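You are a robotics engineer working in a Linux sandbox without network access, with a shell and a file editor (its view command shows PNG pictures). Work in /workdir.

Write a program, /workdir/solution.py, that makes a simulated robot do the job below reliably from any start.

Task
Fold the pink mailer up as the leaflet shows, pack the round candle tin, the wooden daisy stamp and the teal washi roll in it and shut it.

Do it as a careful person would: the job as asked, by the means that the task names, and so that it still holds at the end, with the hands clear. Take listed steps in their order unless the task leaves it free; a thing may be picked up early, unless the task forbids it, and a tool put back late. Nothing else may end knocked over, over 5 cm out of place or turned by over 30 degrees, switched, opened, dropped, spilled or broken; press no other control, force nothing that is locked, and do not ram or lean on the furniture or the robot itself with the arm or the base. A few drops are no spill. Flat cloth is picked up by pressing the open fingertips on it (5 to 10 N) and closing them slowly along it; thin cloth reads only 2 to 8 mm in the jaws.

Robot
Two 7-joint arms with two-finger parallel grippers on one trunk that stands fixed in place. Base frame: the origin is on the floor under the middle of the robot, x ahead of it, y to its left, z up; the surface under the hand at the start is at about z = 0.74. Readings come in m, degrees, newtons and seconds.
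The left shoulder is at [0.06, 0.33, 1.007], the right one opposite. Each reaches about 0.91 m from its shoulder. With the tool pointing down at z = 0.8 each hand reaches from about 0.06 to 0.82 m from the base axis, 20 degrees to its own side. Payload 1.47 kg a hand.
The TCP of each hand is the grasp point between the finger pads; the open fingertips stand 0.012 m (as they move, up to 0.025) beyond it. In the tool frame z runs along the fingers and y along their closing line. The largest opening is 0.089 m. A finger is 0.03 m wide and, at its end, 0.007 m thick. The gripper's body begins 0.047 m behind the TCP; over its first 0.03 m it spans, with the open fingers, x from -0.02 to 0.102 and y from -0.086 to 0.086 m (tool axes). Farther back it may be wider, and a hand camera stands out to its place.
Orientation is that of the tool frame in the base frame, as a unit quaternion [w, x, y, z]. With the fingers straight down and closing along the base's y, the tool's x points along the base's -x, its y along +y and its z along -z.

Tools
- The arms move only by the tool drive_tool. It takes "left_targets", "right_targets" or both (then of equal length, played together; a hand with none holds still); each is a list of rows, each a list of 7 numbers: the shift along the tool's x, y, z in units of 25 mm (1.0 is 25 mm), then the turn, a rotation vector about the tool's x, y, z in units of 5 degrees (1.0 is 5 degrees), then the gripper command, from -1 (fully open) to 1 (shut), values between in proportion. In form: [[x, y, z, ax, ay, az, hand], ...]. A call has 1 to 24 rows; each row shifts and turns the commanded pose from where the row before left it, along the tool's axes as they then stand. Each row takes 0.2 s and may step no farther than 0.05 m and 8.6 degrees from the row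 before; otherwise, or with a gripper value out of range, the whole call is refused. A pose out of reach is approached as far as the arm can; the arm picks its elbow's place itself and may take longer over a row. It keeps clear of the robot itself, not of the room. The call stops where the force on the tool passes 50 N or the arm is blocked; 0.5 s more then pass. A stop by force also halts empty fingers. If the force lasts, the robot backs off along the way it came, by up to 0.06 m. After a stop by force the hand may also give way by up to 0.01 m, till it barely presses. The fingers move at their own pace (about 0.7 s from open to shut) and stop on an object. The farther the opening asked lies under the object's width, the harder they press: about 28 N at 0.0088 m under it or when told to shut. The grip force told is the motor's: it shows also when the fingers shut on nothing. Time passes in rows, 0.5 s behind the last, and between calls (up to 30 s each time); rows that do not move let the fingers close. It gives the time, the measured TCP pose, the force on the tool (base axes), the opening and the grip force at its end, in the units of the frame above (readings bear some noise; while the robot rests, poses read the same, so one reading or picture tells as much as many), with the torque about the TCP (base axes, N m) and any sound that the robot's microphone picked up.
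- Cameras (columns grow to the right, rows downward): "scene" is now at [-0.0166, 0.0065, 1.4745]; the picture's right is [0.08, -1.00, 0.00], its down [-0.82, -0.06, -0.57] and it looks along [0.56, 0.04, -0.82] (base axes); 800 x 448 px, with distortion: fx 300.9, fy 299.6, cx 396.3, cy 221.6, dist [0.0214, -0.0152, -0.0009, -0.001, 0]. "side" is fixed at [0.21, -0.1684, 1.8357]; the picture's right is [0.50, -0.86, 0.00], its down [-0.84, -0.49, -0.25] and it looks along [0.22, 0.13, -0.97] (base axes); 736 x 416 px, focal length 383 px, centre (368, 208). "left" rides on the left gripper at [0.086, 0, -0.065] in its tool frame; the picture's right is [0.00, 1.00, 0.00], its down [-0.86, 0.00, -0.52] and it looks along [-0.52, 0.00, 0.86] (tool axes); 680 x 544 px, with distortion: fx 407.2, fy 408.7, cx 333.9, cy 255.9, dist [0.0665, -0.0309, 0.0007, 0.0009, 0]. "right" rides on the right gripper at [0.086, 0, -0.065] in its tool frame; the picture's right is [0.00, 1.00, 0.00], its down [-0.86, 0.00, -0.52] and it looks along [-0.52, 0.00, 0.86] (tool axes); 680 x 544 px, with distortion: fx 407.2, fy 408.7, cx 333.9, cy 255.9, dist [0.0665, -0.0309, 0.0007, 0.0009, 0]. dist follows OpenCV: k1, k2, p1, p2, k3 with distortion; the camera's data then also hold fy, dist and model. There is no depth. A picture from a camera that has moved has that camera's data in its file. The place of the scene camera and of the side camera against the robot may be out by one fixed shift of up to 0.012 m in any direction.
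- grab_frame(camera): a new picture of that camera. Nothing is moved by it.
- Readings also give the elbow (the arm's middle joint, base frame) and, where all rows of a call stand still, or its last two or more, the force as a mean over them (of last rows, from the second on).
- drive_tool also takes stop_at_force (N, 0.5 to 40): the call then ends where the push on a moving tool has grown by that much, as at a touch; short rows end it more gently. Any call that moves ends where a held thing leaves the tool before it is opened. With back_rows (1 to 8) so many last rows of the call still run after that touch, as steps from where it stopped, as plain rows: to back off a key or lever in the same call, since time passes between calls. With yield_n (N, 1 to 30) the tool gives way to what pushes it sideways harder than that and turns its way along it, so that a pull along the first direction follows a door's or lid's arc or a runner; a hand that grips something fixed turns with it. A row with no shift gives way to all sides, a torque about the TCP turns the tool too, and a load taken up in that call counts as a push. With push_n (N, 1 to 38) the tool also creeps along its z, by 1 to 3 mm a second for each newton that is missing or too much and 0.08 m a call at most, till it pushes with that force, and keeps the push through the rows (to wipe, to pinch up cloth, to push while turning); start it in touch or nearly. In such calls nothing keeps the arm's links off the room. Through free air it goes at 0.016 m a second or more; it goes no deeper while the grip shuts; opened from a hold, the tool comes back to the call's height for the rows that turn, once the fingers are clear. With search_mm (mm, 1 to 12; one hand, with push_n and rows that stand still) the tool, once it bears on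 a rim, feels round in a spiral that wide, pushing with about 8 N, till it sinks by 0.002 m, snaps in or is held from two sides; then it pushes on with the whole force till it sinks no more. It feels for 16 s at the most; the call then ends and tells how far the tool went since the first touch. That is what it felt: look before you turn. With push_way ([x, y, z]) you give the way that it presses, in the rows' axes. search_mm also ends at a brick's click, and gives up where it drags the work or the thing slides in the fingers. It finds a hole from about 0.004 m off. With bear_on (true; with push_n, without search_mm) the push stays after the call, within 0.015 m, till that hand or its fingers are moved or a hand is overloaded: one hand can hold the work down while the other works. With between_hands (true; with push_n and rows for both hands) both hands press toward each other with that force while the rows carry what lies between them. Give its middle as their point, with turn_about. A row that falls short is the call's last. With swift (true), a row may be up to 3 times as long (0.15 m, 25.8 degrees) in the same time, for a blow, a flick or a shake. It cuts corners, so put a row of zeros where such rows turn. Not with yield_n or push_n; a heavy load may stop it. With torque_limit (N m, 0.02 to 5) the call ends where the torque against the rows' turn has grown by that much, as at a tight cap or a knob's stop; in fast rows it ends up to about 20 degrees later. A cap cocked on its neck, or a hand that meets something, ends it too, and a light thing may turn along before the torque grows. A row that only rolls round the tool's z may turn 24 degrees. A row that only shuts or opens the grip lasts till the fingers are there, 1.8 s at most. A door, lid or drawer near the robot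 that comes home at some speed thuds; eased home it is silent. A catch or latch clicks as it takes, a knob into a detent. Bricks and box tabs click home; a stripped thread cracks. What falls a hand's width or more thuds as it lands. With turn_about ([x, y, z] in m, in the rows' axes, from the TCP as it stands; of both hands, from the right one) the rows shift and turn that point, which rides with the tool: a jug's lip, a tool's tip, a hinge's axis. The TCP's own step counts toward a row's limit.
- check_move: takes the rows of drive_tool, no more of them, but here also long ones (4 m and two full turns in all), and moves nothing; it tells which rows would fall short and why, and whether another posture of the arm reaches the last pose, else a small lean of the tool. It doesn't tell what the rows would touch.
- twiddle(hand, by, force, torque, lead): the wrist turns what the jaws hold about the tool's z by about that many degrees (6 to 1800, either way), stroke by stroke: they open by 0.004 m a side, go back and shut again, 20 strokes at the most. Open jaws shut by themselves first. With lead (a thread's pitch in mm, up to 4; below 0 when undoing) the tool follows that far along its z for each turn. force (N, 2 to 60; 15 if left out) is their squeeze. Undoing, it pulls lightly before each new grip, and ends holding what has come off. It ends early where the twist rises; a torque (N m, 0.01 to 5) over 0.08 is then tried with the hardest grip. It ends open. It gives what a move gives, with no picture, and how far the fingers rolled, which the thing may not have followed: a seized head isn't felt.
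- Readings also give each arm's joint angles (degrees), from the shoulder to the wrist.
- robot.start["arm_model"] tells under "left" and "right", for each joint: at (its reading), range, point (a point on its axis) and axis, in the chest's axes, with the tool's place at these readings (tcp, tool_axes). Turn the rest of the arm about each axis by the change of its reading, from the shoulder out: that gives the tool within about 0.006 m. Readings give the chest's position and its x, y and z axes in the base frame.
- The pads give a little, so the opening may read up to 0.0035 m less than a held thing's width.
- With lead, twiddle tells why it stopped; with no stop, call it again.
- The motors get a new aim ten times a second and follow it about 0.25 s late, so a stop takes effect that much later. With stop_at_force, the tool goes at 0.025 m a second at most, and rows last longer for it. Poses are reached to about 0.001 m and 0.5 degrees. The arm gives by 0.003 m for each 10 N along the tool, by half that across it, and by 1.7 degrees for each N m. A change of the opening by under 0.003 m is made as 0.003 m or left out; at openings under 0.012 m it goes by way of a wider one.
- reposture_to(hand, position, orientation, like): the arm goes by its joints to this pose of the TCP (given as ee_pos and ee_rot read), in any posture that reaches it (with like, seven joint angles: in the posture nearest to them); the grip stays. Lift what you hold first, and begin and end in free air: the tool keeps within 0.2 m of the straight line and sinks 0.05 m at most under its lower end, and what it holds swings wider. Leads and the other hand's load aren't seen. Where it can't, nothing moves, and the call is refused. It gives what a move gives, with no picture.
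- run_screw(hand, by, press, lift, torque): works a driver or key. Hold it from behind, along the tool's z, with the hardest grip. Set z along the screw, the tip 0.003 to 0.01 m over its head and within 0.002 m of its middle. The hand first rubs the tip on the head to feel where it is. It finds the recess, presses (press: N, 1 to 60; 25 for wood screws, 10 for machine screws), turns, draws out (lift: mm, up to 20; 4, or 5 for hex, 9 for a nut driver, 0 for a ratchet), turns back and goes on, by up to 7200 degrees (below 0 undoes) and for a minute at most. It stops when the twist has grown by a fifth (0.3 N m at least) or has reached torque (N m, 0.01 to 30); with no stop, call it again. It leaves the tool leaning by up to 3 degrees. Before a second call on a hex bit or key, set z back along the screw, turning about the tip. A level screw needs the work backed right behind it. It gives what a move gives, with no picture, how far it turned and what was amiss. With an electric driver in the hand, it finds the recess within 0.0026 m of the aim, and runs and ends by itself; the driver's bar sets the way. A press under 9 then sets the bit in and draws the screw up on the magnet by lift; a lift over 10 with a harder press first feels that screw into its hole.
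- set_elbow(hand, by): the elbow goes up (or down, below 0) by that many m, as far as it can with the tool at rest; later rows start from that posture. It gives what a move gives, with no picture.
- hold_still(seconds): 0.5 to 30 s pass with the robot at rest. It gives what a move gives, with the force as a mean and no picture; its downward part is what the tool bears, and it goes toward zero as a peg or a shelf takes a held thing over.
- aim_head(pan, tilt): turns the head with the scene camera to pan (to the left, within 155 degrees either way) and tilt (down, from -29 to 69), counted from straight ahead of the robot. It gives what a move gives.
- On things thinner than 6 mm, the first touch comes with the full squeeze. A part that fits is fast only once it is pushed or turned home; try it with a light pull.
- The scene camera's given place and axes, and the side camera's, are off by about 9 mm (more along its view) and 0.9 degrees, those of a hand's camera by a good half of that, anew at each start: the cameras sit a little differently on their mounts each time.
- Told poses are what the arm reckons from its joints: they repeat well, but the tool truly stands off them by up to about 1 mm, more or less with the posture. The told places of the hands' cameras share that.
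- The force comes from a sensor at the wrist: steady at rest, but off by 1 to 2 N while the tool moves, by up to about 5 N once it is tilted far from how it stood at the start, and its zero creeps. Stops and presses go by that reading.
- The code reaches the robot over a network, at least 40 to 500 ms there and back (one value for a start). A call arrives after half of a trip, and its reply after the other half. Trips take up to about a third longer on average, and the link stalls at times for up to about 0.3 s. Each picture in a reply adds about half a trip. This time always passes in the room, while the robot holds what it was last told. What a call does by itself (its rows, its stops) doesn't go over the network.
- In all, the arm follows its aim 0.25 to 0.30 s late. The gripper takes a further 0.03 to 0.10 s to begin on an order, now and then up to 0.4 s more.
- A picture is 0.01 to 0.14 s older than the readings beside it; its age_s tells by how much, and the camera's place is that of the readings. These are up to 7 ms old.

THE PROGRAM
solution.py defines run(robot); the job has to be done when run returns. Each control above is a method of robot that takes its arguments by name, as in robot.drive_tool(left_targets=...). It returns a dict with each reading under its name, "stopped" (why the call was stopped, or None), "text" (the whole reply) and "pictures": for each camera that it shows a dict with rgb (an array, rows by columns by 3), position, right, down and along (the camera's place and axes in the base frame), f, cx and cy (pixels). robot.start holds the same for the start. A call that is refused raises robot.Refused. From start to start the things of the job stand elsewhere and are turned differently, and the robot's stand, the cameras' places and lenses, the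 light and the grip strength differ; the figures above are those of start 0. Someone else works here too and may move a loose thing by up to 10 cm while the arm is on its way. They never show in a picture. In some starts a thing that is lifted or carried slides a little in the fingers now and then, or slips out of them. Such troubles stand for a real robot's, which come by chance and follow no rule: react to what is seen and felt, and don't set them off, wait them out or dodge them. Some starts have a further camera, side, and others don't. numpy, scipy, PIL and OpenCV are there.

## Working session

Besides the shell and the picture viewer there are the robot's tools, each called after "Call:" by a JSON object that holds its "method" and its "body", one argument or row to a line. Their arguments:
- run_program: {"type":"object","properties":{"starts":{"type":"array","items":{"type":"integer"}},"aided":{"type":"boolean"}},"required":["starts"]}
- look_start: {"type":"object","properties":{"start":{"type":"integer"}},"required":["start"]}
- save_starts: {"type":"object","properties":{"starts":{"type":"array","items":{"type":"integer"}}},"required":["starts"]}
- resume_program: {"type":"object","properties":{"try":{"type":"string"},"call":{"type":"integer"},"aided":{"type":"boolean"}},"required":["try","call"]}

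Start 0 reads:
time: 0.0
left_ee_pos: [0.4457, 0.1251, 0.9776]
left_ee_rot: [-0.001, -0.001, 1.0, 0.0]
left_wrist_force: [0.0, 0.0, 0.0]
left_wrist_torque: [0.0, 0.0, 0.0]
left_finger_gap: 0.0887
left_finger_force: 0.1
left_joint angles: [40.2, -6.6, -11.7, 122.4, -1.5, 64.2, -150.7]
left_elbow: [0.0799, 0.3271, 1.3042]
right_ee_pos: [0.5457, -0.318, 1.0325]
right_ee_rot: [0.001, 0.0, 1.0, -0.001]
right_wrist_force: [0.0, 0.0, 0.0]
right_wrist_torque: [0.0, 0.0, 0.0]
right_finger_gap: 0.0887
right_finger_force: 0.1
right_joint angles: [102.4, -28.4, -84.9, 103.2, -28.8, 80.8, -156.7]
right_elbow: [0.1401, -0.451, 1.2671]
chest position: [-0.0, 0.0001, 1.0071]
chest axes: [[1.0, 0.0, 0.0], [0.0, 1.0, 0.0], [0.0, 0.0, 1.0]]
head pan, tilt: [4.4, 55.5]
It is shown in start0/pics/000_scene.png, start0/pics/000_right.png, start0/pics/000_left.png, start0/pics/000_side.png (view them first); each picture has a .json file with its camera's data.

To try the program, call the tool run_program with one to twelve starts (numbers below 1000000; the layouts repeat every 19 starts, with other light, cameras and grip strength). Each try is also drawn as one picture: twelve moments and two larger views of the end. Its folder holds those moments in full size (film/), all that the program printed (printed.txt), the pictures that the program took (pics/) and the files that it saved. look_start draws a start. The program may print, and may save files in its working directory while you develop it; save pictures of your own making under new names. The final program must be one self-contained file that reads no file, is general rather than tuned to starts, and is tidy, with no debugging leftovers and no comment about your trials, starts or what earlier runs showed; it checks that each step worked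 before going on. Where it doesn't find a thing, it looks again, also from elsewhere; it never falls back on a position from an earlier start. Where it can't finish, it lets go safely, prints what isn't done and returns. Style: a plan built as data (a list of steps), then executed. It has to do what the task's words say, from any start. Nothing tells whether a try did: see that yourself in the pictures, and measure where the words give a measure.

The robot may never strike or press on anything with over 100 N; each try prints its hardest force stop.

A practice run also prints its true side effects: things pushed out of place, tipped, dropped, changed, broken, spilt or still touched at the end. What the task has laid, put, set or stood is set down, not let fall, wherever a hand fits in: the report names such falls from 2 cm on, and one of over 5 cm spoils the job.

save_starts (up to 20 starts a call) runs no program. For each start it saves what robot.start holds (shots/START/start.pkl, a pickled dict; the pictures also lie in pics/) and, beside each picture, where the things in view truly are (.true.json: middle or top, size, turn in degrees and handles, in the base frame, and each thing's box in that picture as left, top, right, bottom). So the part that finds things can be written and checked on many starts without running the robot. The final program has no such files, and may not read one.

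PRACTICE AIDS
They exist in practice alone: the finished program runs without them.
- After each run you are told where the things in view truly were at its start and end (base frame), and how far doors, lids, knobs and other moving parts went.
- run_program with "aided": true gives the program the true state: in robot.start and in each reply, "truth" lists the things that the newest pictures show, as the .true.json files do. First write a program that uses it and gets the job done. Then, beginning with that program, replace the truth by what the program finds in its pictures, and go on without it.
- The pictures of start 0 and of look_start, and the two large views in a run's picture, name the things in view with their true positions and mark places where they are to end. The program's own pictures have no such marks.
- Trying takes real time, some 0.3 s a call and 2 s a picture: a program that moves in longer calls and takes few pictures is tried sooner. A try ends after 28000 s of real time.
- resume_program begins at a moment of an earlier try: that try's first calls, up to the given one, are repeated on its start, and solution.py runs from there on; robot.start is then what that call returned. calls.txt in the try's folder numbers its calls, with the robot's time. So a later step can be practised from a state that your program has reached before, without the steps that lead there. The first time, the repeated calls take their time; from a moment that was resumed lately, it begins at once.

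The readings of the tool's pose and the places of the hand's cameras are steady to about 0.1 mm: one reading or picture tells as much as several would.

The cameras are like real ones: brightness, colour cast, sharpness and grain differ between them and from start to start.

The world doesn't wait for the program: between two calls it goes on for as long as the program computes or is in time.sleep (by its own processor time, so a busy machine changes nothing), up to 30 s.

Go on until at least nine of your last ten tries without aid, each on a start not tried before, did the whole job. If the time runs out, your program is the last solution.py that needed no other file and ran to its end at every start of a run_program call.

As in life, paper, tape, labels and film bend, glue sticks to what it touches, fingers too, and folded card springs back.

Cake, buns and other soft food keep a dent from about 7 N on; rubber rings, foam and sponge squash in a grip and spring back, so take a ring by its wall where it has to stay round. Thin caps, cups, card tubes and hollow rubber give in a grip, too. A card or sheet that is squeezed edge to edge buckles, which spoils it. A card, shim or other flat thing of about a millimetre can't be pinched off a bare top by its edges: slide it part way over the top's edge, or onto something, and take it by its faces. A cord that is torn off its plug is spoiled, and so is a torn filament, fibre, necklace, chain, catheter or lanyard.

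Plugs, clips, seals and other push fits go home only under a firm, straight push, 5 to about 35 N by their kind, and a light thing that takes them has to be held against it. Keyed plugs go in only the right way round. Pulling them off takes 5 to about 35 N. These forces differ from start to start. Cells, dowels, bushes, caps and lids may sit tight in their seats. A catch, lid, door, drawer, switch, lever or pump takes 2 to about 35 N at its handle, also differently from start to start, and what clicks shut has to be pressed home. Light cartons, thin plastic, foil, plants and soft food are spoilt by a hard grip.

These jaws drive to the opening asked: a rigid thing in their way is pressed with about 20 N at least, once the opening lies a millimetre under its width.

```bash
cd /workdir; ls -laR . | head -60; cat start0/pics/*.json; nproc; free -g; python3 -V
```

```text
.:
total 16
drwxr-xr-x  4 agent agent 4096 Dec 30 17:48 .
drwxr-xr-x 22 root  root  4096 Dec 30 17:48 ..
drwxr-xr-x  2 agent agent 4096 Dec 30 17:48 pics
drwxr-xr-x  3 agent agent 4096 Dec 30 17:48 start0

./pics:
total 8
drwxr-xr-x 2 agent agent 4096 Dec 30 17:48 .
drwxr-xr-x 4 agent agent 4096 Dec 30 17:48 ..

./start0:
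total 12
drwxr-xr-x 3 agent agent 4096 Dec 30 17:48 .
drwxr-xr-x 4 agent agent 4096 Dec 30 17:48 ..
drwxr-xr-x 2 agent agent 4096 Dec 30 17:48 pics

./start0/pics:
total 1936
drwxr-xr-x 2 agent agent   4096 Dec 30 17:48 .
drwxr-xr-x 3 agent agent   4096 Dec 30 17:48 ..
-rw-r--r-- 1 agent agent    271 Jan  1  1970 000_left.json
-rw-r--r-- 1 agent agent 416893 Jan  1  1970 000_left.png
-rw-r--r-- 1 agent agent    274 Jan  1  1970 000_right.json
-rw-r--r-- 1 agent agent 475703 Jan  1  1970 000_right.png
-rw-r--r-- 1 agent agent    275 Jan  1  1970 000_scene.json
-rw-r--r-- 1 agent agent 483856 Jan  1  1970 000_scene.png
-rw-r--r-- 1 agent agent    195 Jan  1  1970 000_side.json
-rw-r--r-- 1 agent agent 571774 Jan  1  1970 000_side.png
{"position": [0.3598, 0.1241, 1.0423], "right": [-0.002, 1.0, 0.0013], "down": [0.8562, 0.001, 0.5167], "along": [0.5167, 0.0021, -0.8562], "f": 407.2, "cx": 333.9, "cy": 255.9, "fy": 408.7, "dist": [0.0665, -0.0309, 0.0007, 0.0009, 0], "model": "radial", "age_s": 0.017}{"position": [0.4596, -0.3176, 1.0971], "right": [0.0009, 1.0, -0.0017], "down": [0.8549, 0.0001, 0.5188], "along": [0.5188, -0.002, -0.8549], "f": 407.2, "cx": 333.9, "cy": 255.9, "fy": 408.7, "dist": [0.0665, -0.0309, 0.0007, 0.0009, 0], "model": "radial", "age_s": 0.019}{"position": [-0.0166, 0.0065, 1.4745], "right": [0.076, -0.9971, 0.0], "down": [-0.8216, -0.0626, -0.5666], "along": [0.565, 0.0431, -0.824], "f": 300.9, "cx": 396.3, "cy": 221.6, "fy": 299.6, "dist": [0.0214, -0.0152, -0.0009, -0.001, 0], "model": "radial", "age_s": 0.045}{"position": [0.21, -0.1684, 1.8357], "right": [0.5035, -0.864, 0.0], "down": [-0.836, -0.4872, -0.2524], "along": [0.2181, 0.1271, -0.9676], "f": 383.2, "cx": 368.0, "cy": 208.0, "age_s": 0.068}2
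               total        used        free      shared  buff/cache   available
Mem:               3           0           3           0           0           3
Swap:              0           0           0
Python 3.13.15
```

View /workdir/start0/pics/000_scene.png

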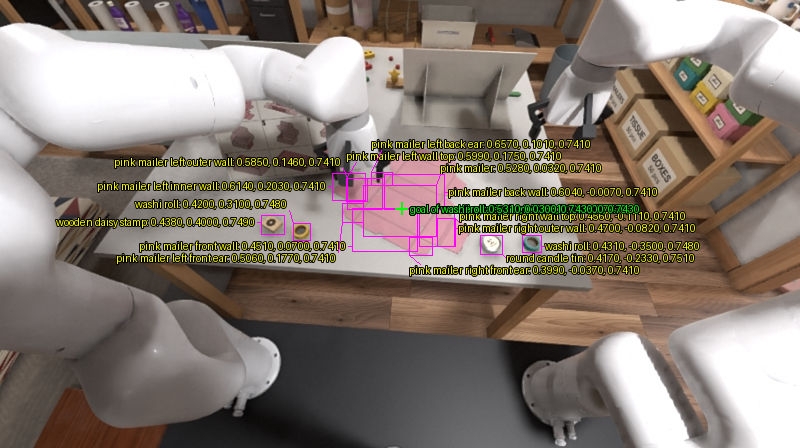

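View /workdir/start0/pics/000_right.png

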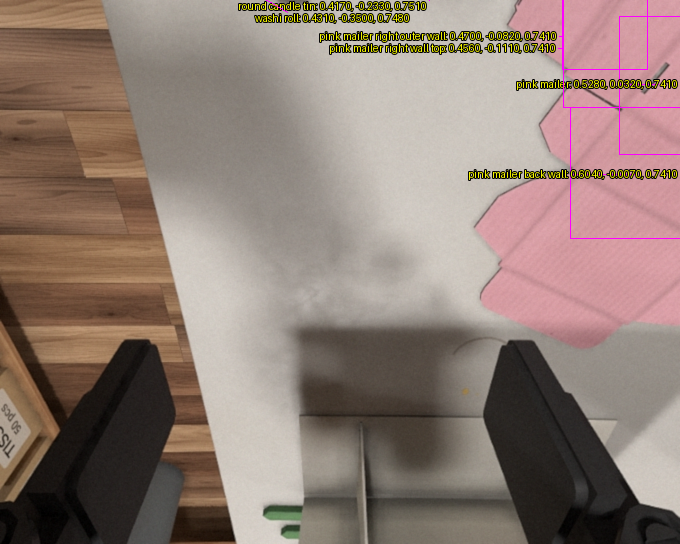

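View /workdir/start0/pics/000_left.png

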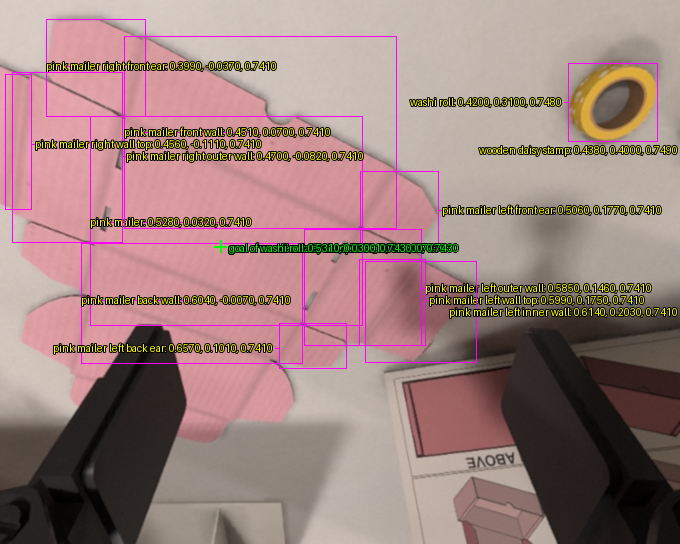

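View /workdir/start0/pics/000_side.png

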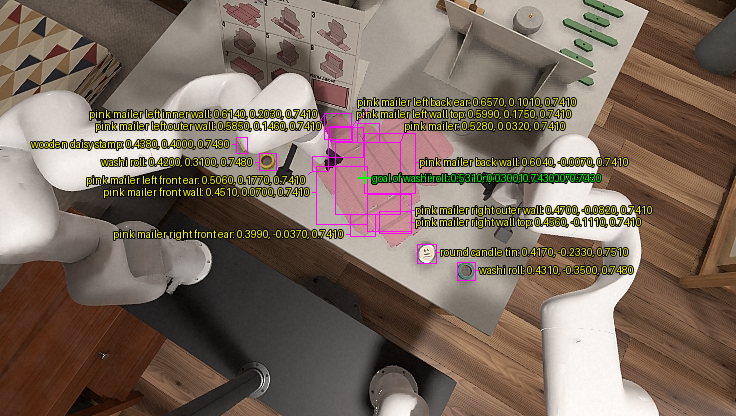

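Call:
{"method": "save_starts", "body": {
  "starts": [0,1,2,3,4,5,6,7,8,9,10,11,12,13,14,15,16,17,18]
}}

```text
shots/0: start.pkl, pics/000_scene.true.json, pics/000_right.true.json, pics/000_left.true.json, pics/000_side.true.json
shots/1: start.pkl, pics/000_scene.true.json, pics/000_right.true.json, pics/000_left.true.json, pics/000_side.true.json
shots/2: start.pkl, pics/000_scene.true.json, pics/000_right.true.json, pics/000_left.true.json, pics/000_side.true.json
shots/3: start.pkl, pics/000_scene.true.json, pics/000_right.true.json, pics/000_left.true.json, pics/000_side.true.json
shots/4: start.pkl, pics/000_scene.true.json, pics/000_right.true.json, pics/000_left.true.json, pics/000_side.true.json
shots/5: start.pkl, pics/000_scene.true.json, pics/000_right.true.json, pics/000_left.true.json, pics/000_side.true.json
shots/6: start.pkl, pics/000_scene.true.json, pics/000_right.true.json, pics/000_left.true.json, pics/000_side.true.json
shots/7: start.pkl, pics/000_scene.true.json, pics/000_right.true.json, pics/000_left.true.json, pics/000_side.true.json
shots/8: start.pkl, pics/000_scene.true.json, pics/000_right.true.json, pics/000_left.true.json, pics/000_side.true.json
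shots/9: start.pkl, pics/000_scene.true.json, pics/000_right.true.json, pics/000_left.true.json, pics/000_side.true.json
shots/10: start.pkl, pics/000_scene.true.json, pics/000_right.true.json, pics/000_left.true.json, pics/000_side.true.json
shots/11: start.pkl, pics/000_scene.true.json, pics/000_right.true.json, pics/000_left.true.json, pics/000_side.true.json
shots/12: start.pkl, pics/000_scene.true.json, pics/000_right.true.json, pics/000_left.true.json, pics/000_side.true.json
shots/13: start.pkl, pics/000_scene.true.json, pics/000_right.true.json, pics/000_left.true.json, pics/000_side.true.json
shots/14: start.pkl, pics/000_scene.true.json, pics/000_right.true.json, pics/000_left.true.json, pics/000_side.true.json
shots/15: start.pkl, pics/000_scene.true.json, pics/000_right.true.json, pics/000_left.true.json, pics/000_side.true.json
shots/16: start.pkl, pics/000_scene.true.json, pics/000_right.true.json, pics/000_left.true.json, pics/000_side.true.json
shots/17: start.pkl, pics/000_scene.true.json, pics/000_right.true.json, pics/000_left.true.json, pics/000_side.true.json
shots/18: start.pkl, pics/000_scene.true.json, pics/000_right.true.json, pics/000_left.true.json, pics/000_side.true.json
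```

```bash
cd /workdir; ls -R . | head -60; pip list 2>/dev/null
```

```text
.:
pics
shots
start0

./pics:

./shots:
0
1
10
11
12
13
14
15
16
17
18
2
3
4
5
6
7
8
9

./shots/0:
pics
start.pkl

./shots/0/pics:
000_left.json
000_left.png
000_left.true.json
000_right.json
000_right.png
000_right.true.json
000_scene.json
000_scene.png
000_scene.true.json
000_side.json
000_side.png
000_side.true.json

./shots/1:
pics
start.pkl

./shots/1/pics:
000_left.json
000_left.png
000_left.true.json
000_right.json
000_right.png
000_right.true.json
000_scene.json
000_scene.png
000_scene.true.json
```

```bash
cd /workdir; cat shots/0/pics/000_scene.true.json; echo; python3 -c "
import pickle
d=pickle.load(open('shots/0/start.pkl','rb'))
for k,v in d.items():
    if k=='pictures':
        for c,p in v.items(): print(c,{a:(b if a!='rgb' else b.shape) for a,b in p.items()})
    else: print(k,':',v)
"; python3 -c "
import cv2, scipy, numpy; print(cv2.__version__, scipy.__version__, numpy.__version__)
import importlib
for m in ['matplotlib','mujoco','skimage','sklearn','torch','numba']:
    try: importlib.import_module(m); print(m,'ok')
    except Exception as e: print(m,'no')
"; which gcc g++ cc
```

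```text
{"time_s": 0.0, "things": [{"name": "pink mailer", "centre": [0.528, 0.032, 0.741], "size": [0.196, 0.113, 0.003], "yaw": -117.0, "tilt": 0, "foot_top_z": [0.74, 0.743], "box": [363, 185, 436, 236]}, {"name": "round candle tin", "centre": [0.417, -0.233, 0.751], "size": [0.053, 0.053, 0.022], "yaw": -50.0, "tilt": 0, "foot_top_z": [0.74, 0.762], "box": [480, 235, 502, 254]}, {"name": "pink mailer inside", "top": [0.531, 0.03, 0.743], "size": [0.152, 0.086], "yaw": -117.0}, {"name": "wooden daisy stamp", "centre": [0.438, 0.4, 0.749], "size": [0.052, 0.038, 0.018], "yaw": 62.0, "tilt": 0, "foot_top_z": [0.74, 0.758], "box": [261, 215, 284, 234]}, {"name": "washi roll", "centre": [0.431, -0.35, 0.748], "size": [0.046, 0.046, 0.016], "yaw": -132.0, "tilt": 0, "foot_top_z": [0.74, 0.756], "box": [522, 235, 541, 252]}, {"name": "pink mailer front wall", "centre": [0.451, 0.07, 0.741], "moves": "turns", "axis": [0.45, 0.89, 0.0], "pivot": [0.477, 0.057, 0.741], "now": 0.0, "shut_open": [90.0, 0.0], "box": [352, 208, 417, 251]}, {"name": "pink mailer left front ear", "centre": [0.506, 0.177, 0.741], "handles": [[0.518, 0.192, 0.741]], "moves": "turns", "axis": [0.89, -0.45, 0.0], "pivot": [0.493, 0.155, 0.741], "now": -0.0, "shut_open": [90.0, 0.0], "box": [342, 203, 363, 222]}, {"name": "pink mailer left outer wall", "centre": [0.585, 0.146, 0.741], "moves": "turns", "axis": [0.89, -0.45, 0.0], "pivot": [0.572, 0.12, 0.741], "now": -0.0, "shut_open": [90.0, 0.0], "box": [347, 178, 382, 209]}, {"name": "pink mailer left wall top", "centre": [0.599, 0.175, 0.741], "moves": "turns", "axis": [0.89, -0.45, 0.0], "pivot": [0.598, 0.172, 0.741], "now": 0.0, "shut_open": [90.0, 0.0], "box": [346, 178, 367, 201]}, {"name": "pink mailer right front ear", "centre": [0.399, -0.037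, 0.741], "handles": [[0.393, -0.057, 0.741]], "moves": "turns", "axis": [-0.89, 0.45, 0.0], "pivot": [0.408, -0.014, 0.741], "now": -0.0, "shut_open": [90.0, 0.0], "box": [409, 237, 432, 255]}, {"name": "washi roll", "centre": [0.42, 0.31, 0.748], "size": [0.046, 0.046, 0.016], "yaw": 0.0, "tilt": 0, "foot_top_z": [0.74, 0.756], "box": [293, 223, 310, 240]}, {"name": "pink mailer left inner wall", "centre": [0.614, 0.203, 0.741], "handles": [[0.623, 0.222, 0.741]], "moves": "turns", "axis": [0.89, -0.45, 0.0], "pivot": [0.601, 0.178, 0.741], "now": 0.0, "shut_open": [90.0, 0.0], "box": [332, 173, 365, 200]}, {"name": "pink mailer back wall", "centre": [0.604, -0.007, 0.741], "moves": "turns", "axis": [-0.45, -0.89, 0.0], "pivot": [0.578, 0.007, 0.741], "now": -0.0, "shut_open": [90.0, 0.0], "box": [384, 174, 444, 209]}, {"name": "pink mailer right outer wall", "centre": [0.47, -0.082, 0.741], "moves": "turns", "axis": [-0.89, 0.45, 0.0], "pivot": [0.484, -0.056, 0.741], "now": -0.0, "shut_open": [90.0, 0.0], "box": [419, 209, 454, 246]}, {"name": "pink mailer left back ear", "centre": [0.657, 0.101, 0.741], "handles": [[0.662, 0.12, 0.741]], "moves": "turns", "axis": [0.89, -0.45, 0.0], "pivot": [0.647, 0.078, 0.741], "now": 0.0, "shut_open": [90.0, 0.0], "box": [371, 172, 392, 185]}, {"name": "pink mailer right wall top", "centre": [0.456, -0.111, 0.741], "moves": "turns", "axis": [-0.89, 0.45, 0.0], "pivot": [0.458, -0.108, 0.741], "now": 0.0, "shut_open": [90.0, 0.0], "box": [437, 218, 455, 246]}]}
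stopped : None
text : time: 0.0
left_ee_pos: [0.4457, 0.1251, 0.9776]
left_ee_rot: [-0.001, -0.001, 1.0, 0.0]
left_wrist_force: [0.0, 0.0, 0.0]
left_wrist_torque: [0.0, 0.0, 0.0]
left_finger_gap: 0.0887
left_finger_force: 0.1
left_joint angles: [40.2, -6.6, -11.7, 122.4, -1.5, 64.2, -150.7]
left_elbow: [0.0799, 0.3271, 1.3042]
right_ee_pos: [0.5457, -0.318, 1.0325]
right_ee_rot: [0.001, 0.0, 1.0, -0.001]
right_wrist_force: [0.0, 0.0, 0.0]
right_wrist_torque: [0.0, 0.0, 0.0]
right_finger_gap: 0.0887
right_finger_force: 0.1
right_joint angles: [102.4, -28.4, -84.9, 103.2, -28.8, 80.8, -156.7]
right_elbow: [0.1401, -0.451, 1.2671]
chest position: [-0.0, 0.0001, 1.0071]
chest axes: [[1.0, 0.0, 0.0], [0.0, 1.0, 0.0], [0.0, 0.0, 1.0]]
head pan, tilt: [4.4, 55.5]
time : 0.0
left_ee_pos : [0.4457, 0.1251, 0.9776]
left_ee_rot : [-0.001, -0.001, 1.0, 0.0]
left_wrist_force : [0.0, 0.0, 0.0]
left_wrist_torque : [0.0, 0.0, 0.0]
left_finger_gap : 0.0887
left_finger_force : 0.1
left_joint angles : [40.2, -6.6, -11.7, 122.4, -1.5, 64.2, -150.7]
left_elbow : [0.0799, 0.3271, 1.3042]
right_ee_pos : [0.5457, -0.318, 1.0325]
right_ee_rot : [0.001, 0.0, 1.0, -0.001]
right_wrist_force : [0.0, 0.0, 0.0]
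right_wrist_torque : [0.0, 0.0, 0.0]
right_finger_gap : 0.0887
right_finger_force : 0.1
right_joint angles : [102.4, -28.4, -84.9, 103.2, -28.8, 80.8, -156.7]
right_elbow : [0.1401, -0.451, 1.2671]
chest position : [-0.0, 0.0001, 1.0071]
chest axes : [[1.0, 0.0, 0.0], [0.0, 1.0, 0.0], [0.0, 0.0, 1.0]]
head pan, tilt : [4.4, 55.5]
scene {'position': array([-0.0166,  0.0065,  1.4745]), 'right': array([ 0.076 , -0.9971,  0.    ]), 'down': array([-0.8216, -0.0626, -0.5666]), 'along': array([ 0.565 ,  0.0431, -0.824 ]), 'f': 300.9, 'cx': 396.3, 'cy': 221.6, 'fy': 299.6, 'dist': array([ 0.0214, -0.0152, -0.0009, -0.001 ,  0.    ]), 'model': 'radial', 'age_s': 0.045, 'rgb': (448, 800, 3)}
right {'position': array([ 0.4596, -0.3176,  1.0971]), 'right': array([ 9.0e-04,  1.0e+00, -1.7e-03]), 'down': array([8.549e-01, 1.000e-04, 5.188e-01]), 'along': array([ 0.5188, -0.002 , -0.8549]), 'f': 407.2, 'cx': 333.9, 'cy': 255.9, 'fy': 408.7, 'dist': array([ 0.0665, -0.0309,  0.0007,  0.0009,  0.    ]), 'model': 'radial', 'age_s': 0.019, 'rgb': (544, 680, 3)}
left {'position': array([0.3598, 0.1241, 1.0423]), 'right': array([-0.002 ,  1.    ,  0.0013]), 'down': array([0.8562, 0.001 , 0.5167]), 'along': array([ 0.5167,  0.0021, -0.8562]), 'f': 407.2, 'cx': 333.9, 'cy': 255.9, 'fy': 408.7, 'dist': array([ 0.0665, -0.0309,  0.0007,  0.0009,  0.    ]), 'model': 'radial', 'age_s': 0.017, 'rgb': (544, 680, 3)}
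side {'position': array([ 0.21  , -0.1684,  1.8357]), 'right': array([ 0.5035, -0.864 ,  0.    ]), 'down': array([-0.836 , -0.4872, -0.2524]), 'along': array([ 0.2181,  0.1271, -0.9676]), 'f': 383.2, 'cx': 368.0, 'cy': 208.0, 'age_s': 0.068, 'rgb': (416, 736, 3)}
arm_model : {'left': {'at': [40.17, -6.65, -11.7, 122.35, -1.48, 64.24, -150.69], 'range': [[-175.0, 175.0], [-116.0, 118.0], [-175.0, 175.0], [-3.0, 181.0], [-175.0, 175.0], [-95.0, 178.0], [-175.0, 175.0]], 'point': [[0.06, 0.33, 0.0], [0.06, 0.33, 0.0], [0.0341, 0.3519, 0.291], [0.08, 0.3271, 0.297], [0.3795, 0.162, 0.2175], [0.3795, 0.162, 0.2175], [0.4458, 0.125, 0.1204]], 'axis': [[0.0, 0.0, -1.0], [0.6451, 0.7641, 0.0], [0.0885, -0.0747, -0.9933], [0.4777, 0.8782, -0.0235], [-0.7857, 0.4391, 0.4357], [0.4877, 0.873, -0.0003], [0.0013, -0.0004, 1.0]], 'slides': [False, False, False, False, False, False, False], 'tcp': [0.4456, 0.125, -0.0294], 'tool_axes': [[-1.0, -0.0021, 0.0013], [-0.0021, 1.0, 0.0004], [-0.0013, 0.0004, -1.0]]}, 'right': {'at': [102.41, -28.4, -84.86, 103.2, -28.83, 80.83, -156.7], 'range': [[-175.0, 175.0], [-116.0, 118.0], [-175.0, 175.0], [-3.0, 181.0], [-175.0, 175.0], [-95.0, 178.0], [-175.0, 175.0]], 'point': [[0.06, -0.33, 0.0], [0.06, -0.33, 0.0], [0.0899, -0.4661, 0.2577], [0.1401, -0.4508, 0.26], [0.4755, -0.3473, 0.2725], [0.4755, -0.3473, 0.2725], [0.5454, -0.3176, 0.1755]], 'axis': [[0.0, 0.0, 1.0], [-0.9766, -0.2149, 0.0], [0.1022, -0.4645, 0.8797], [-0.2758, 0.8364, 0.4737], [0.9072, 0.3894, -0.1594], [-0.3948, 0.9187, -0.0028], [0.0012, -0.0025, -1.0]], 'slides': [False, False, False, False, False, False, False], 'tcp': [0.5456, -0.318, 0.0257], 'tool_axes': [[-1.0, 0.0008, -0.0012], [0.0008, 1.0, -0.0025], [0.0012, -0.0025, -1.0]]}}
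4.12.0 1.16.1 2.3.5
matplotlib no
mujoco ok
skimage no
sklearn no
torch no
numba nowhich: no gcc in (/usr/local/sbin:/usr/local/bin:/usr/sbin:/usr/bin:/sbin:/bin)
which: no g++ in (/usr/local/sbin:/usr/local/bin:/usr/sbin:/usr/bin:/sbin:/bin)
which: no cc in (/usr/local/sbin:/usr/local/bin:/usr/sbin:/usr/bin:/sbin:/bin)
```

View /workdir/shots/0/pics/000_side.png

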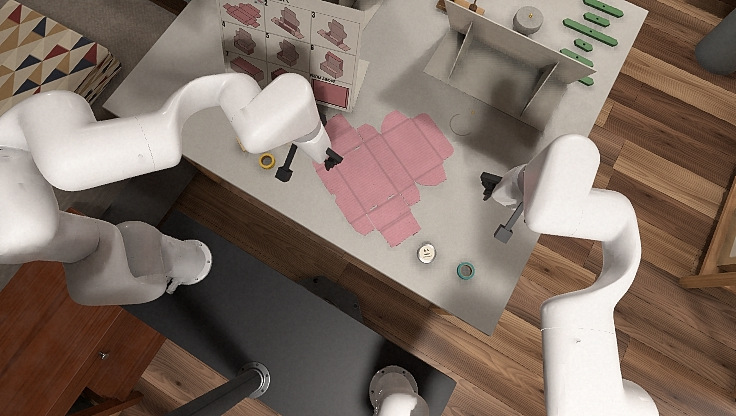

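```bash
cd /workdir; mkdir -p dev v; cat > dev/ov.py <<'E'
import json,glob,pickle,cv2,numpy as np
ims=[]
for s in range(19):
    d=pickle.load(open(f'shots/{s}/start.pkl','rb'))
    T={}
    for f in sorted(glob.glob(f'shots/{s}/pics/*.true.json')):
        for t in json.load(open(f))['things']:
            T[(t['name'],tuple(t.get('centre',t.get('top'))))]=t
    print('---',s,list(d['pictures']),d['left_ee_pos'],d['right_ee_pos'],d['chest position'],d['head pan, tilt'])
    for (n,c),t in T.items():
        if 'moves' in t: continue
        print('   ',n,c,t.get('size'),t.get('yaw'))
    ims.append(d['pictures']['scene']['rgb'][:,:,::-1])
for k in range(0,19,6):
    L=[cv2.resize(i,(800,448)) for i in ims[k:k+6]]
    while len(L)<6: L.append(np.zeros_like(L[0]))
    cv2.imwrite(f'v/ov{k//6}.png',np.vstack([np.hstack(L[i:i+2]) for i in (0,2,4)]))
E
python3 dev/ov.py
```

```text
--- 0 ['scene', 'right', 'left', 'side'] [0.4457, 0.1251, 0.9776] [0.5457, -0.318, 1.0325] [-0.0, 0.0001, 1.0071] [4.4, 55.5]
    pink mailer (0.528, 0.032, 0.741) [0.196, 0.113, 0.003] -117.0
    round candle tin (0.417, -0.233, 0.751) [0.053, 0.053, 0.022] -50.0
    pink mailer inside (0.531, 0.03, 0.743) [0.152, 0.086] -117.0
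    wooden daisy stamp (0.438, 0.4, 0.749) [0.052, 0.038, 0.018] 62.0
    washi roll (0.431, -0.35, 0.748) [0.046, 0.046, 0.016] -132.0
    washi roll (0.42, 0.31, 0.748) [0.046, 0.046, 0.016] 0.0
--- 1 ['scene', 'right', 'left', 'side'] [0.4192, 0.1962, 1.0308] [0.4385, -0.1479, 1.0229] [0.0001, 0.0, 1.007] [4.1, 55.5]
    pink mailer (0.515, 0.097, 0.741) [0.196, 0.113, 0.003] -101.0
    round candle tin (0.401, -0.287, 0.751) [0.053, 0.053, 0.022] -136.0
    pink mailer inside (0.519, 0.096, 0.743) [0.152, 0.086] -101.0
    wooden daisy stamp (0.546, 0.38, 0.749) [0.052, 0.038, 0.018] 160.0
    washi roll (0.575, -0.146, 0.748) [0.046, 0.046, 0.016] 87.0
    washi roll (0.47, 0.36, 0.748) [0.046, 0.046, 0.016] 0.0
--- 2 ['scene', 'right', 'left', 'side'] [0.4554, 0.3321, 1.0235] [0.4542, -0.09, 1.0362] [0.0001, -0.0, 1.007] [16.3, 50.1]
    pink mailer (0.568, 0.226, 0.741) [0.196, 0.113, 0.003] -72.0
    round candle tin (0.714, -0.148, 0.751) [0.053, 0.053, 0.022] -16.0
    pink mailer inside (0.571, 0.228, 0.743) [0.152, 0.086] -72.0
    wooden daisy stamp (0.685, 0.548, 0.749) [0.052, 0.038, 0.018] 164.0
    washi roll (0.531, -0.097, 0.748) [0.046, 0.046, 0.016] -130.0
    washi roll (0.57, 0.46, 0.748) [0.046, 0.046, 0.016] 0.0
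--- 3 ['scene', 'right', 'left', 'side'] [0.435, 0.1584, 1.0057] [0.4135, -0.2078, 1.0821] [0.0, 0.0001, 1.0071] [3.3, 48.9]
    pink mailer (0.574, 0.062, 0.741) [0.196, 0.113, 0.003] -80.0
    round candle tin (0.734, -0.223, 0.751) [0.053, 0.053, 0.022] 158.0
    pink mailer inside (0.578, 0.063, 0.743) [0.152, 0.086] -80.0
    wooden daisy stamp (0.54, 0.435, 0.749) [0.052, 0.038, 0.018] 167.0
    washi roll (0.591, -0.33, 0.748) [0.046, 0.046, 0.016] 46.0
    washi roll (0.52, 0.36, 0.748) [0.046, 0.046, 0.016] 0.0
--- 4 ['scene', 'right', 'left', 'side'] [0.4107, 0.2132, 1.0598] [0.4389, -0.1483, 0.9926] [0.0002, 0.0, 1.0069] [2.9, 52.5]
    pink mailer (0.635, 0.1, 0.741) [0.196, 0.113, 0.003] 151.0
    round candle tin (0.426, -0.18, 0.751) [0.053, 0.053, 0.022] 122.0
    pink mailer inside (0.633, 0.097, 0.743) [0.152, 0.086] 151.0
    wooden daisy stamp (0.605, 0.437, 0.749) [0.052, 0.038, 0.018] -54.0
    washi roll (0.596, -0.3, 0.748) [0.046, 0.046, 0.016] -70.0
    washi roll (0.47, 0.41, 0.748) [0.046, 0.046, 0.016] 0.0
--- 5 ['scene', 'right', 'left', 'side'] [0.4411, 0.2661, 1.0001] [0.4814, -0.1043, 1.0409] [0.0, 0.0002, 1.007] [13.6, 51.1]
    pink mailer (0.602, 0.093, 0.741) [0.196, 0.113, 0.003] -88.0
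    round candle tin (0.595, -0.205, 0.751) [0.053, 0.053, 0.022] -45.0
    pink mailer inside (0.606, 0.093, 0.743) [0.152, 0.086] -88.0
    wooden daisy stamp (0.576, 0.499, 0.749) [0.052, 0.038, 0.018] 112.0
    washi roll (0.731, -0.109, 0.748) [0.046, 0.046, 0.016] 110.0
    washi roll (0.52, 0.41, 0.748) [0.046, 0.046, 0.016] 0.0
--- 6 ['scene', 'right', 'left', 'side'] [0.4697, 0.2548, 1.0144] [0.4207, -0.193, 1.0795] [0.0001, 0.0, 1.0071] [9.5, 56.5]
    pink mailer (0.488, 0.072, 0.741) [0.196, 0.113, 0.003] -112.0
    round candle tin (0.539, -0.207, 0.751) [0.053, 0.053, 0.022] 122.0
    pink mailer inside (0.491, 0.07, 0.743) [0.152, 0.086] -112.0
    wooden daisy stamp (0.504, 0.387, 0.749) [0.052, 0.038, 0.018] 174.0
    washi roll (0.408, -0.21, 0.748) [0.046, 0.046, 0.016] 49.0
    washi roll (0.42, 0.41, 0.748) [0.046, 0.046, 0.016] 0.0
--- 7 ['scene', 'right', 'left', 'side'] [0.4465, 0.2782, 0.977] [0.4341, -0.1607, 1.0737] [-0.0, 0.0002, 1.0069] [6.0, 55.7]
    pink mailer (0.521, 0.107, 0.741) [0.196, 0.113, 0.003] -76.0
    round candle tin (0.402, -0.104, 0.751) [0.053, 0.053, 0.022] 179.0
    pink mailer inside (0.525, 0.108, 0.743) [0.152, 0.086] -76.0
    wooden daisy stamp (0.516, 0.398, 0.749) [0.052, 0.038, 0.018] -150.0
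    washi roll (0.453, -0.27, 0.748) [0.046, 0.046, 0.016] 137.0
    washi roll (0.42, 0.36, 0.748) [0.046, 0.046, 0.016] 0.0
--- 8 ['scene', 'right', 'left', 'side'] [0.449, 0.2072, 1.0645] [0.4372, -0.1522, 1.0289] [-0.0001, -0.0001, 1.0069] [11.3, 56.9]
    pink mailer (0.456, 0.072, 0.741) [0.196, 0.113, 0.003] -81.0
    round candle tin (0.681, -0.19, 0.751) [0.053, 0.053, 0.022] 37.0
    pink mailer inside (0.46, 0.073, 0.743) [0.152, 0.086] -81.0
    wooden daisy stamp (0.564, 0.392, 0.749) [0.052, 0.038, 0.018] -173.0
    washi roll (0.378, -0.184, 0.748) [0.046, 0.046, 0.016] 163.0
--- 9 ['scene', 'right', 'left', 'side'] [0.4963, 0.355, 1.0432] [0.5129, -0.0824, 1.0602] [-0.0, 0.0001, 1.0071] [14.3, 56.1]
    pink mailer (0.549, 0.147, 0.741) [0.196, 0.113, 0.003] 51.0
    round candle tin (0.352, -0.011, 0.751) [0.053, 0.053, 0.022] -62.0
    pink mailer inside (0.546, 0.149, 0.743) [0.152, 0.086] 51.0
    wooden daisy stamp (0.468, 0.546, 0.749) [0.052, 0.038, 0.018] -15.0
    washi roll (0.454, -0.148, 0.748) [0.046, 0.046, 0.016] -155.0
    washi roll (0.42, 0.46, 0.748) [0.046, 0.046, 0.016] 0.0
--- 10 ['scene', 'right', 'left', 'side'] [0.4445, 0.1292, 1.0193] [0.4115, -0.2692, 1.0232] [-0.0, -0.0001, 1.0069] [-2.4, 50.9]
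    pink mailer (0.484, -0.014, 0.741) [0.196, 0.113, 0.003] -90.0
    round candle tin (0.559, -0.463, 0.751) [0.053, 0.053, 0.022] 125.0
    pink mailer inside (0.488, -0.014, 0.743) [0.152, 0.086] -90.0
    wooden daisy stamp (0.558, 0.318, 0.749) [0.052, 0.038, 0.018] 98.0
    washi roll (0.74, -0.199, 0.748) [0.046, 0.046, 0.016] 161.0
    washi roll (0.47, 0.26, 0.748) [0.046, 0.046, 0.016] 0.0
--- 11 ['scene', 'right', 'left', 'side'] [0.46, 0.0527, 1.0067] [0.3923, -0.3144, 0.9796] [0.0, -0.0, 1.0069] [3.7, 56.2]
    pink mailer (0.483, -0.113, 0.741) [0.196, 0.113, 0.003] -77.0
    round candle tin (0.626, -0.289, 0.751) [0.053, 0.053, 0.022] 100.0
    pink mailer inside (0.486, -0.112, 0.743) [0.152, 0.086] -77.0
    wooden daisy stamp (0.54, 0.377, 0.749) [0.052, 0.038, 0.018] 7.0
    washi roll (0.392, -0.318, 0.748) [0.046, 0.046, 0.016] -69.0
--- 12 ['scene', 'right', 'left', 'side'] [0.4305, 0.1697, 1.0613] [0.6124, -0.2602, 0.988] [-0.0003, 0.0, 1.0069] [0.9, 53.2]
    pink mailer (0.524, 0.017, 0.741) [0.196, 0.113, 0.003] -133.0
    round candle tin (0.505, -0.231, 0.751) [0.053, 0.053, 0.022] 132.0
    pink mailer inside (0.527, 0.015, 0.743) [0.152, 0.086] -133.0
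    wooden daisy stamp (0.542, 0.431, 0.749) [0.052, 0.038, 0.018] 28.0
    washi roll (0.613, -0.27, 0.748) [0.046, 0.046, 0.016] -155.0
--- 13 ['scene', 'right', 'left', 'side'] [0.4473, 0.1193, 1.0177] [0.2915, -0.6571, 1.0463] [0.0001, 0.0, 1.0071] [-9.0, 51.7]
    pink mailer (0.463, -0.062, 0.741) [0.196, 0.113, 0.003] -90.0
    round candle tin (0.562, -0.467, 0.751) [0.053, 0.053, 0.022] 81.0
    pink mailer inside (0.467, -0.062, 0.743) [0.152, 0.086] -90.0
    wooden daisy stamp (0.63, 0.256, 0.749) [0.052, 0.038, 0.018] 46.0
    washi roll (0.709, -0.289, 0.748) [0.046, 0.046, 0.016] 30.0
    washi roll (0.47, 0.26, 0.748) [0.046, 0.046, 0.016] 0.0
--- 14 ['scene', 'right', 'left', 'side'] [0.4436, 0.1277, 1.0546] [0.4255, -0.323, 1.0717] [0.0, -0.0, 1.007] [0.7, 56.2]
    pink mailer (0.481, -0.044, 0.741) [0.196, 0.113, 0.003] -124.0
    round candle tin (0.475, -0.315, 0.751) [0.053, 0.053, 0.022] -46.0
    pink mailer inside (0.485, -0.047, 0.743) [0.152, 0.086] -124.0
    wooden daisy stamp (0.417, 0.154, 0.749) [0.052, 0.038, 0.018] 101.0
    washi roll (0.583, -0.313, 0.748) [0.046, 0.046, 0.016] -174.0
    washi roll (0.42, 0.31, 0.748) [0.046, 0.046, 0.016] 0.0
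--- 15 ['scene', 'right', 'left', 'side'] [0.3993, 0.2338, 1.0716] [0.3789, -0.0988, 1.0624] [-0.0, 0.0002, 1.0071] [17.6, 51.2]
    pink mailer (0.546, 0.126, 0.741) [0.196, 0.113, 0.003] -87.0
    round candle tin (0.84, -0.039, 0.751) [0.053, 0.053, 0.022] 75.0
    pink mailer inside (0.55, 0.126, 0.743) [0.152, 0.086] -87.0
    wooden daisy stamp (0.56, 0.546, 0.749) [0.052, 0.038, 0.018] 143.0
    washi roll (0.562, -0.23, 0.748) [0.046, 0.046, 0.016] -161.0
    washi roll (0.57, 0.41, 0.748) [0.046, 0.046, 0.016] 0.0
--- 16 ['scene', 'right', 'left', 'side'] [0.4105, 0.3413, 1.0543] [0.3905, -0.0255, 1.0645] [-0.0001, 0.0002, 1.0071] [9.1, 55.6]
    pink mailer (0.554, 0.228, 0.741) [0.196, 0.113, 0.003] 167.0
    round candle tin (0.346, -0.069, 0.751) [0.053, 0.053, 0.022] -93.0
    pink mailer inside (0.553, 0.224, 0.743) [0.152, 0.086] 167.0
    wooden daisy stamp (0.499, 0.418, 0.749) [0.052, 0.038, 0.018] 177.0
    washi roll (0.433, -0.118, 0.748) [0.046, 0.046, 0.016] -134.0
    washi roll (0.42, 0.46, 0.748) [0.046, 0.046, 0.016] 0.0
--- 17 ['scene', 'right', 'left', 'side'] [0.4456, 0.1267, 1.0462] [0.4285, -0.1743, 1.0288] [0.0002, -0.0001, 1.0071] [-8.2, 54.8]
    pink mailer (0.531, 0.037, 0.741) [0.196, 0.113, 0.003] -119.0
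    round candle tin (0.56, -0.204, 0.751) [0.053, 0.053, 0.022] -55.0
    pink mailer inside (0.534, 0.035, 0.743) [0.152, 0.086] -119.0
    wooden daisy stamp (0.602, 0.332, 0.749) [0.052, 0.038, 0.018] -109.0
    washi roll (0.527, -0.382, 0.748) [0.046, 0.046, 0.016] -171.0
    washi roll (0.52, 0.31, 0.748) [0.046, 0.046, 0.016] 0.0
--- 18 ['scene', 'right', 'left', 'side'] [0.4371, 0.1513, 0.9924] [0.4389, -0.2433, 1.0432] [-0.0002, -0.0, 1.007] [-7.2, 49.3]
    pink mailer (0.597, -0.046, 0.741) [0.196, 0.113, 0.003] -116.0
    round candle tin (0.756, -0.336, 0.751) [0.053, 0.053, 0.022] -131.0
    pink mailer inside (0.601, -0.048, 0.743) [0.152, 0.086] -116.0
    wooden daisy stamp (0.677, 0.263, 0.749) [0.052, 0.038, 0.018] 68.0
    washi roll (0.611, -0.254, 0.748) [0.046, 0.046, 0.016] 4.0
    washi roll (0.57, 0.26, 0.748) [0.046, 0.046, 0.016] 0.0
```

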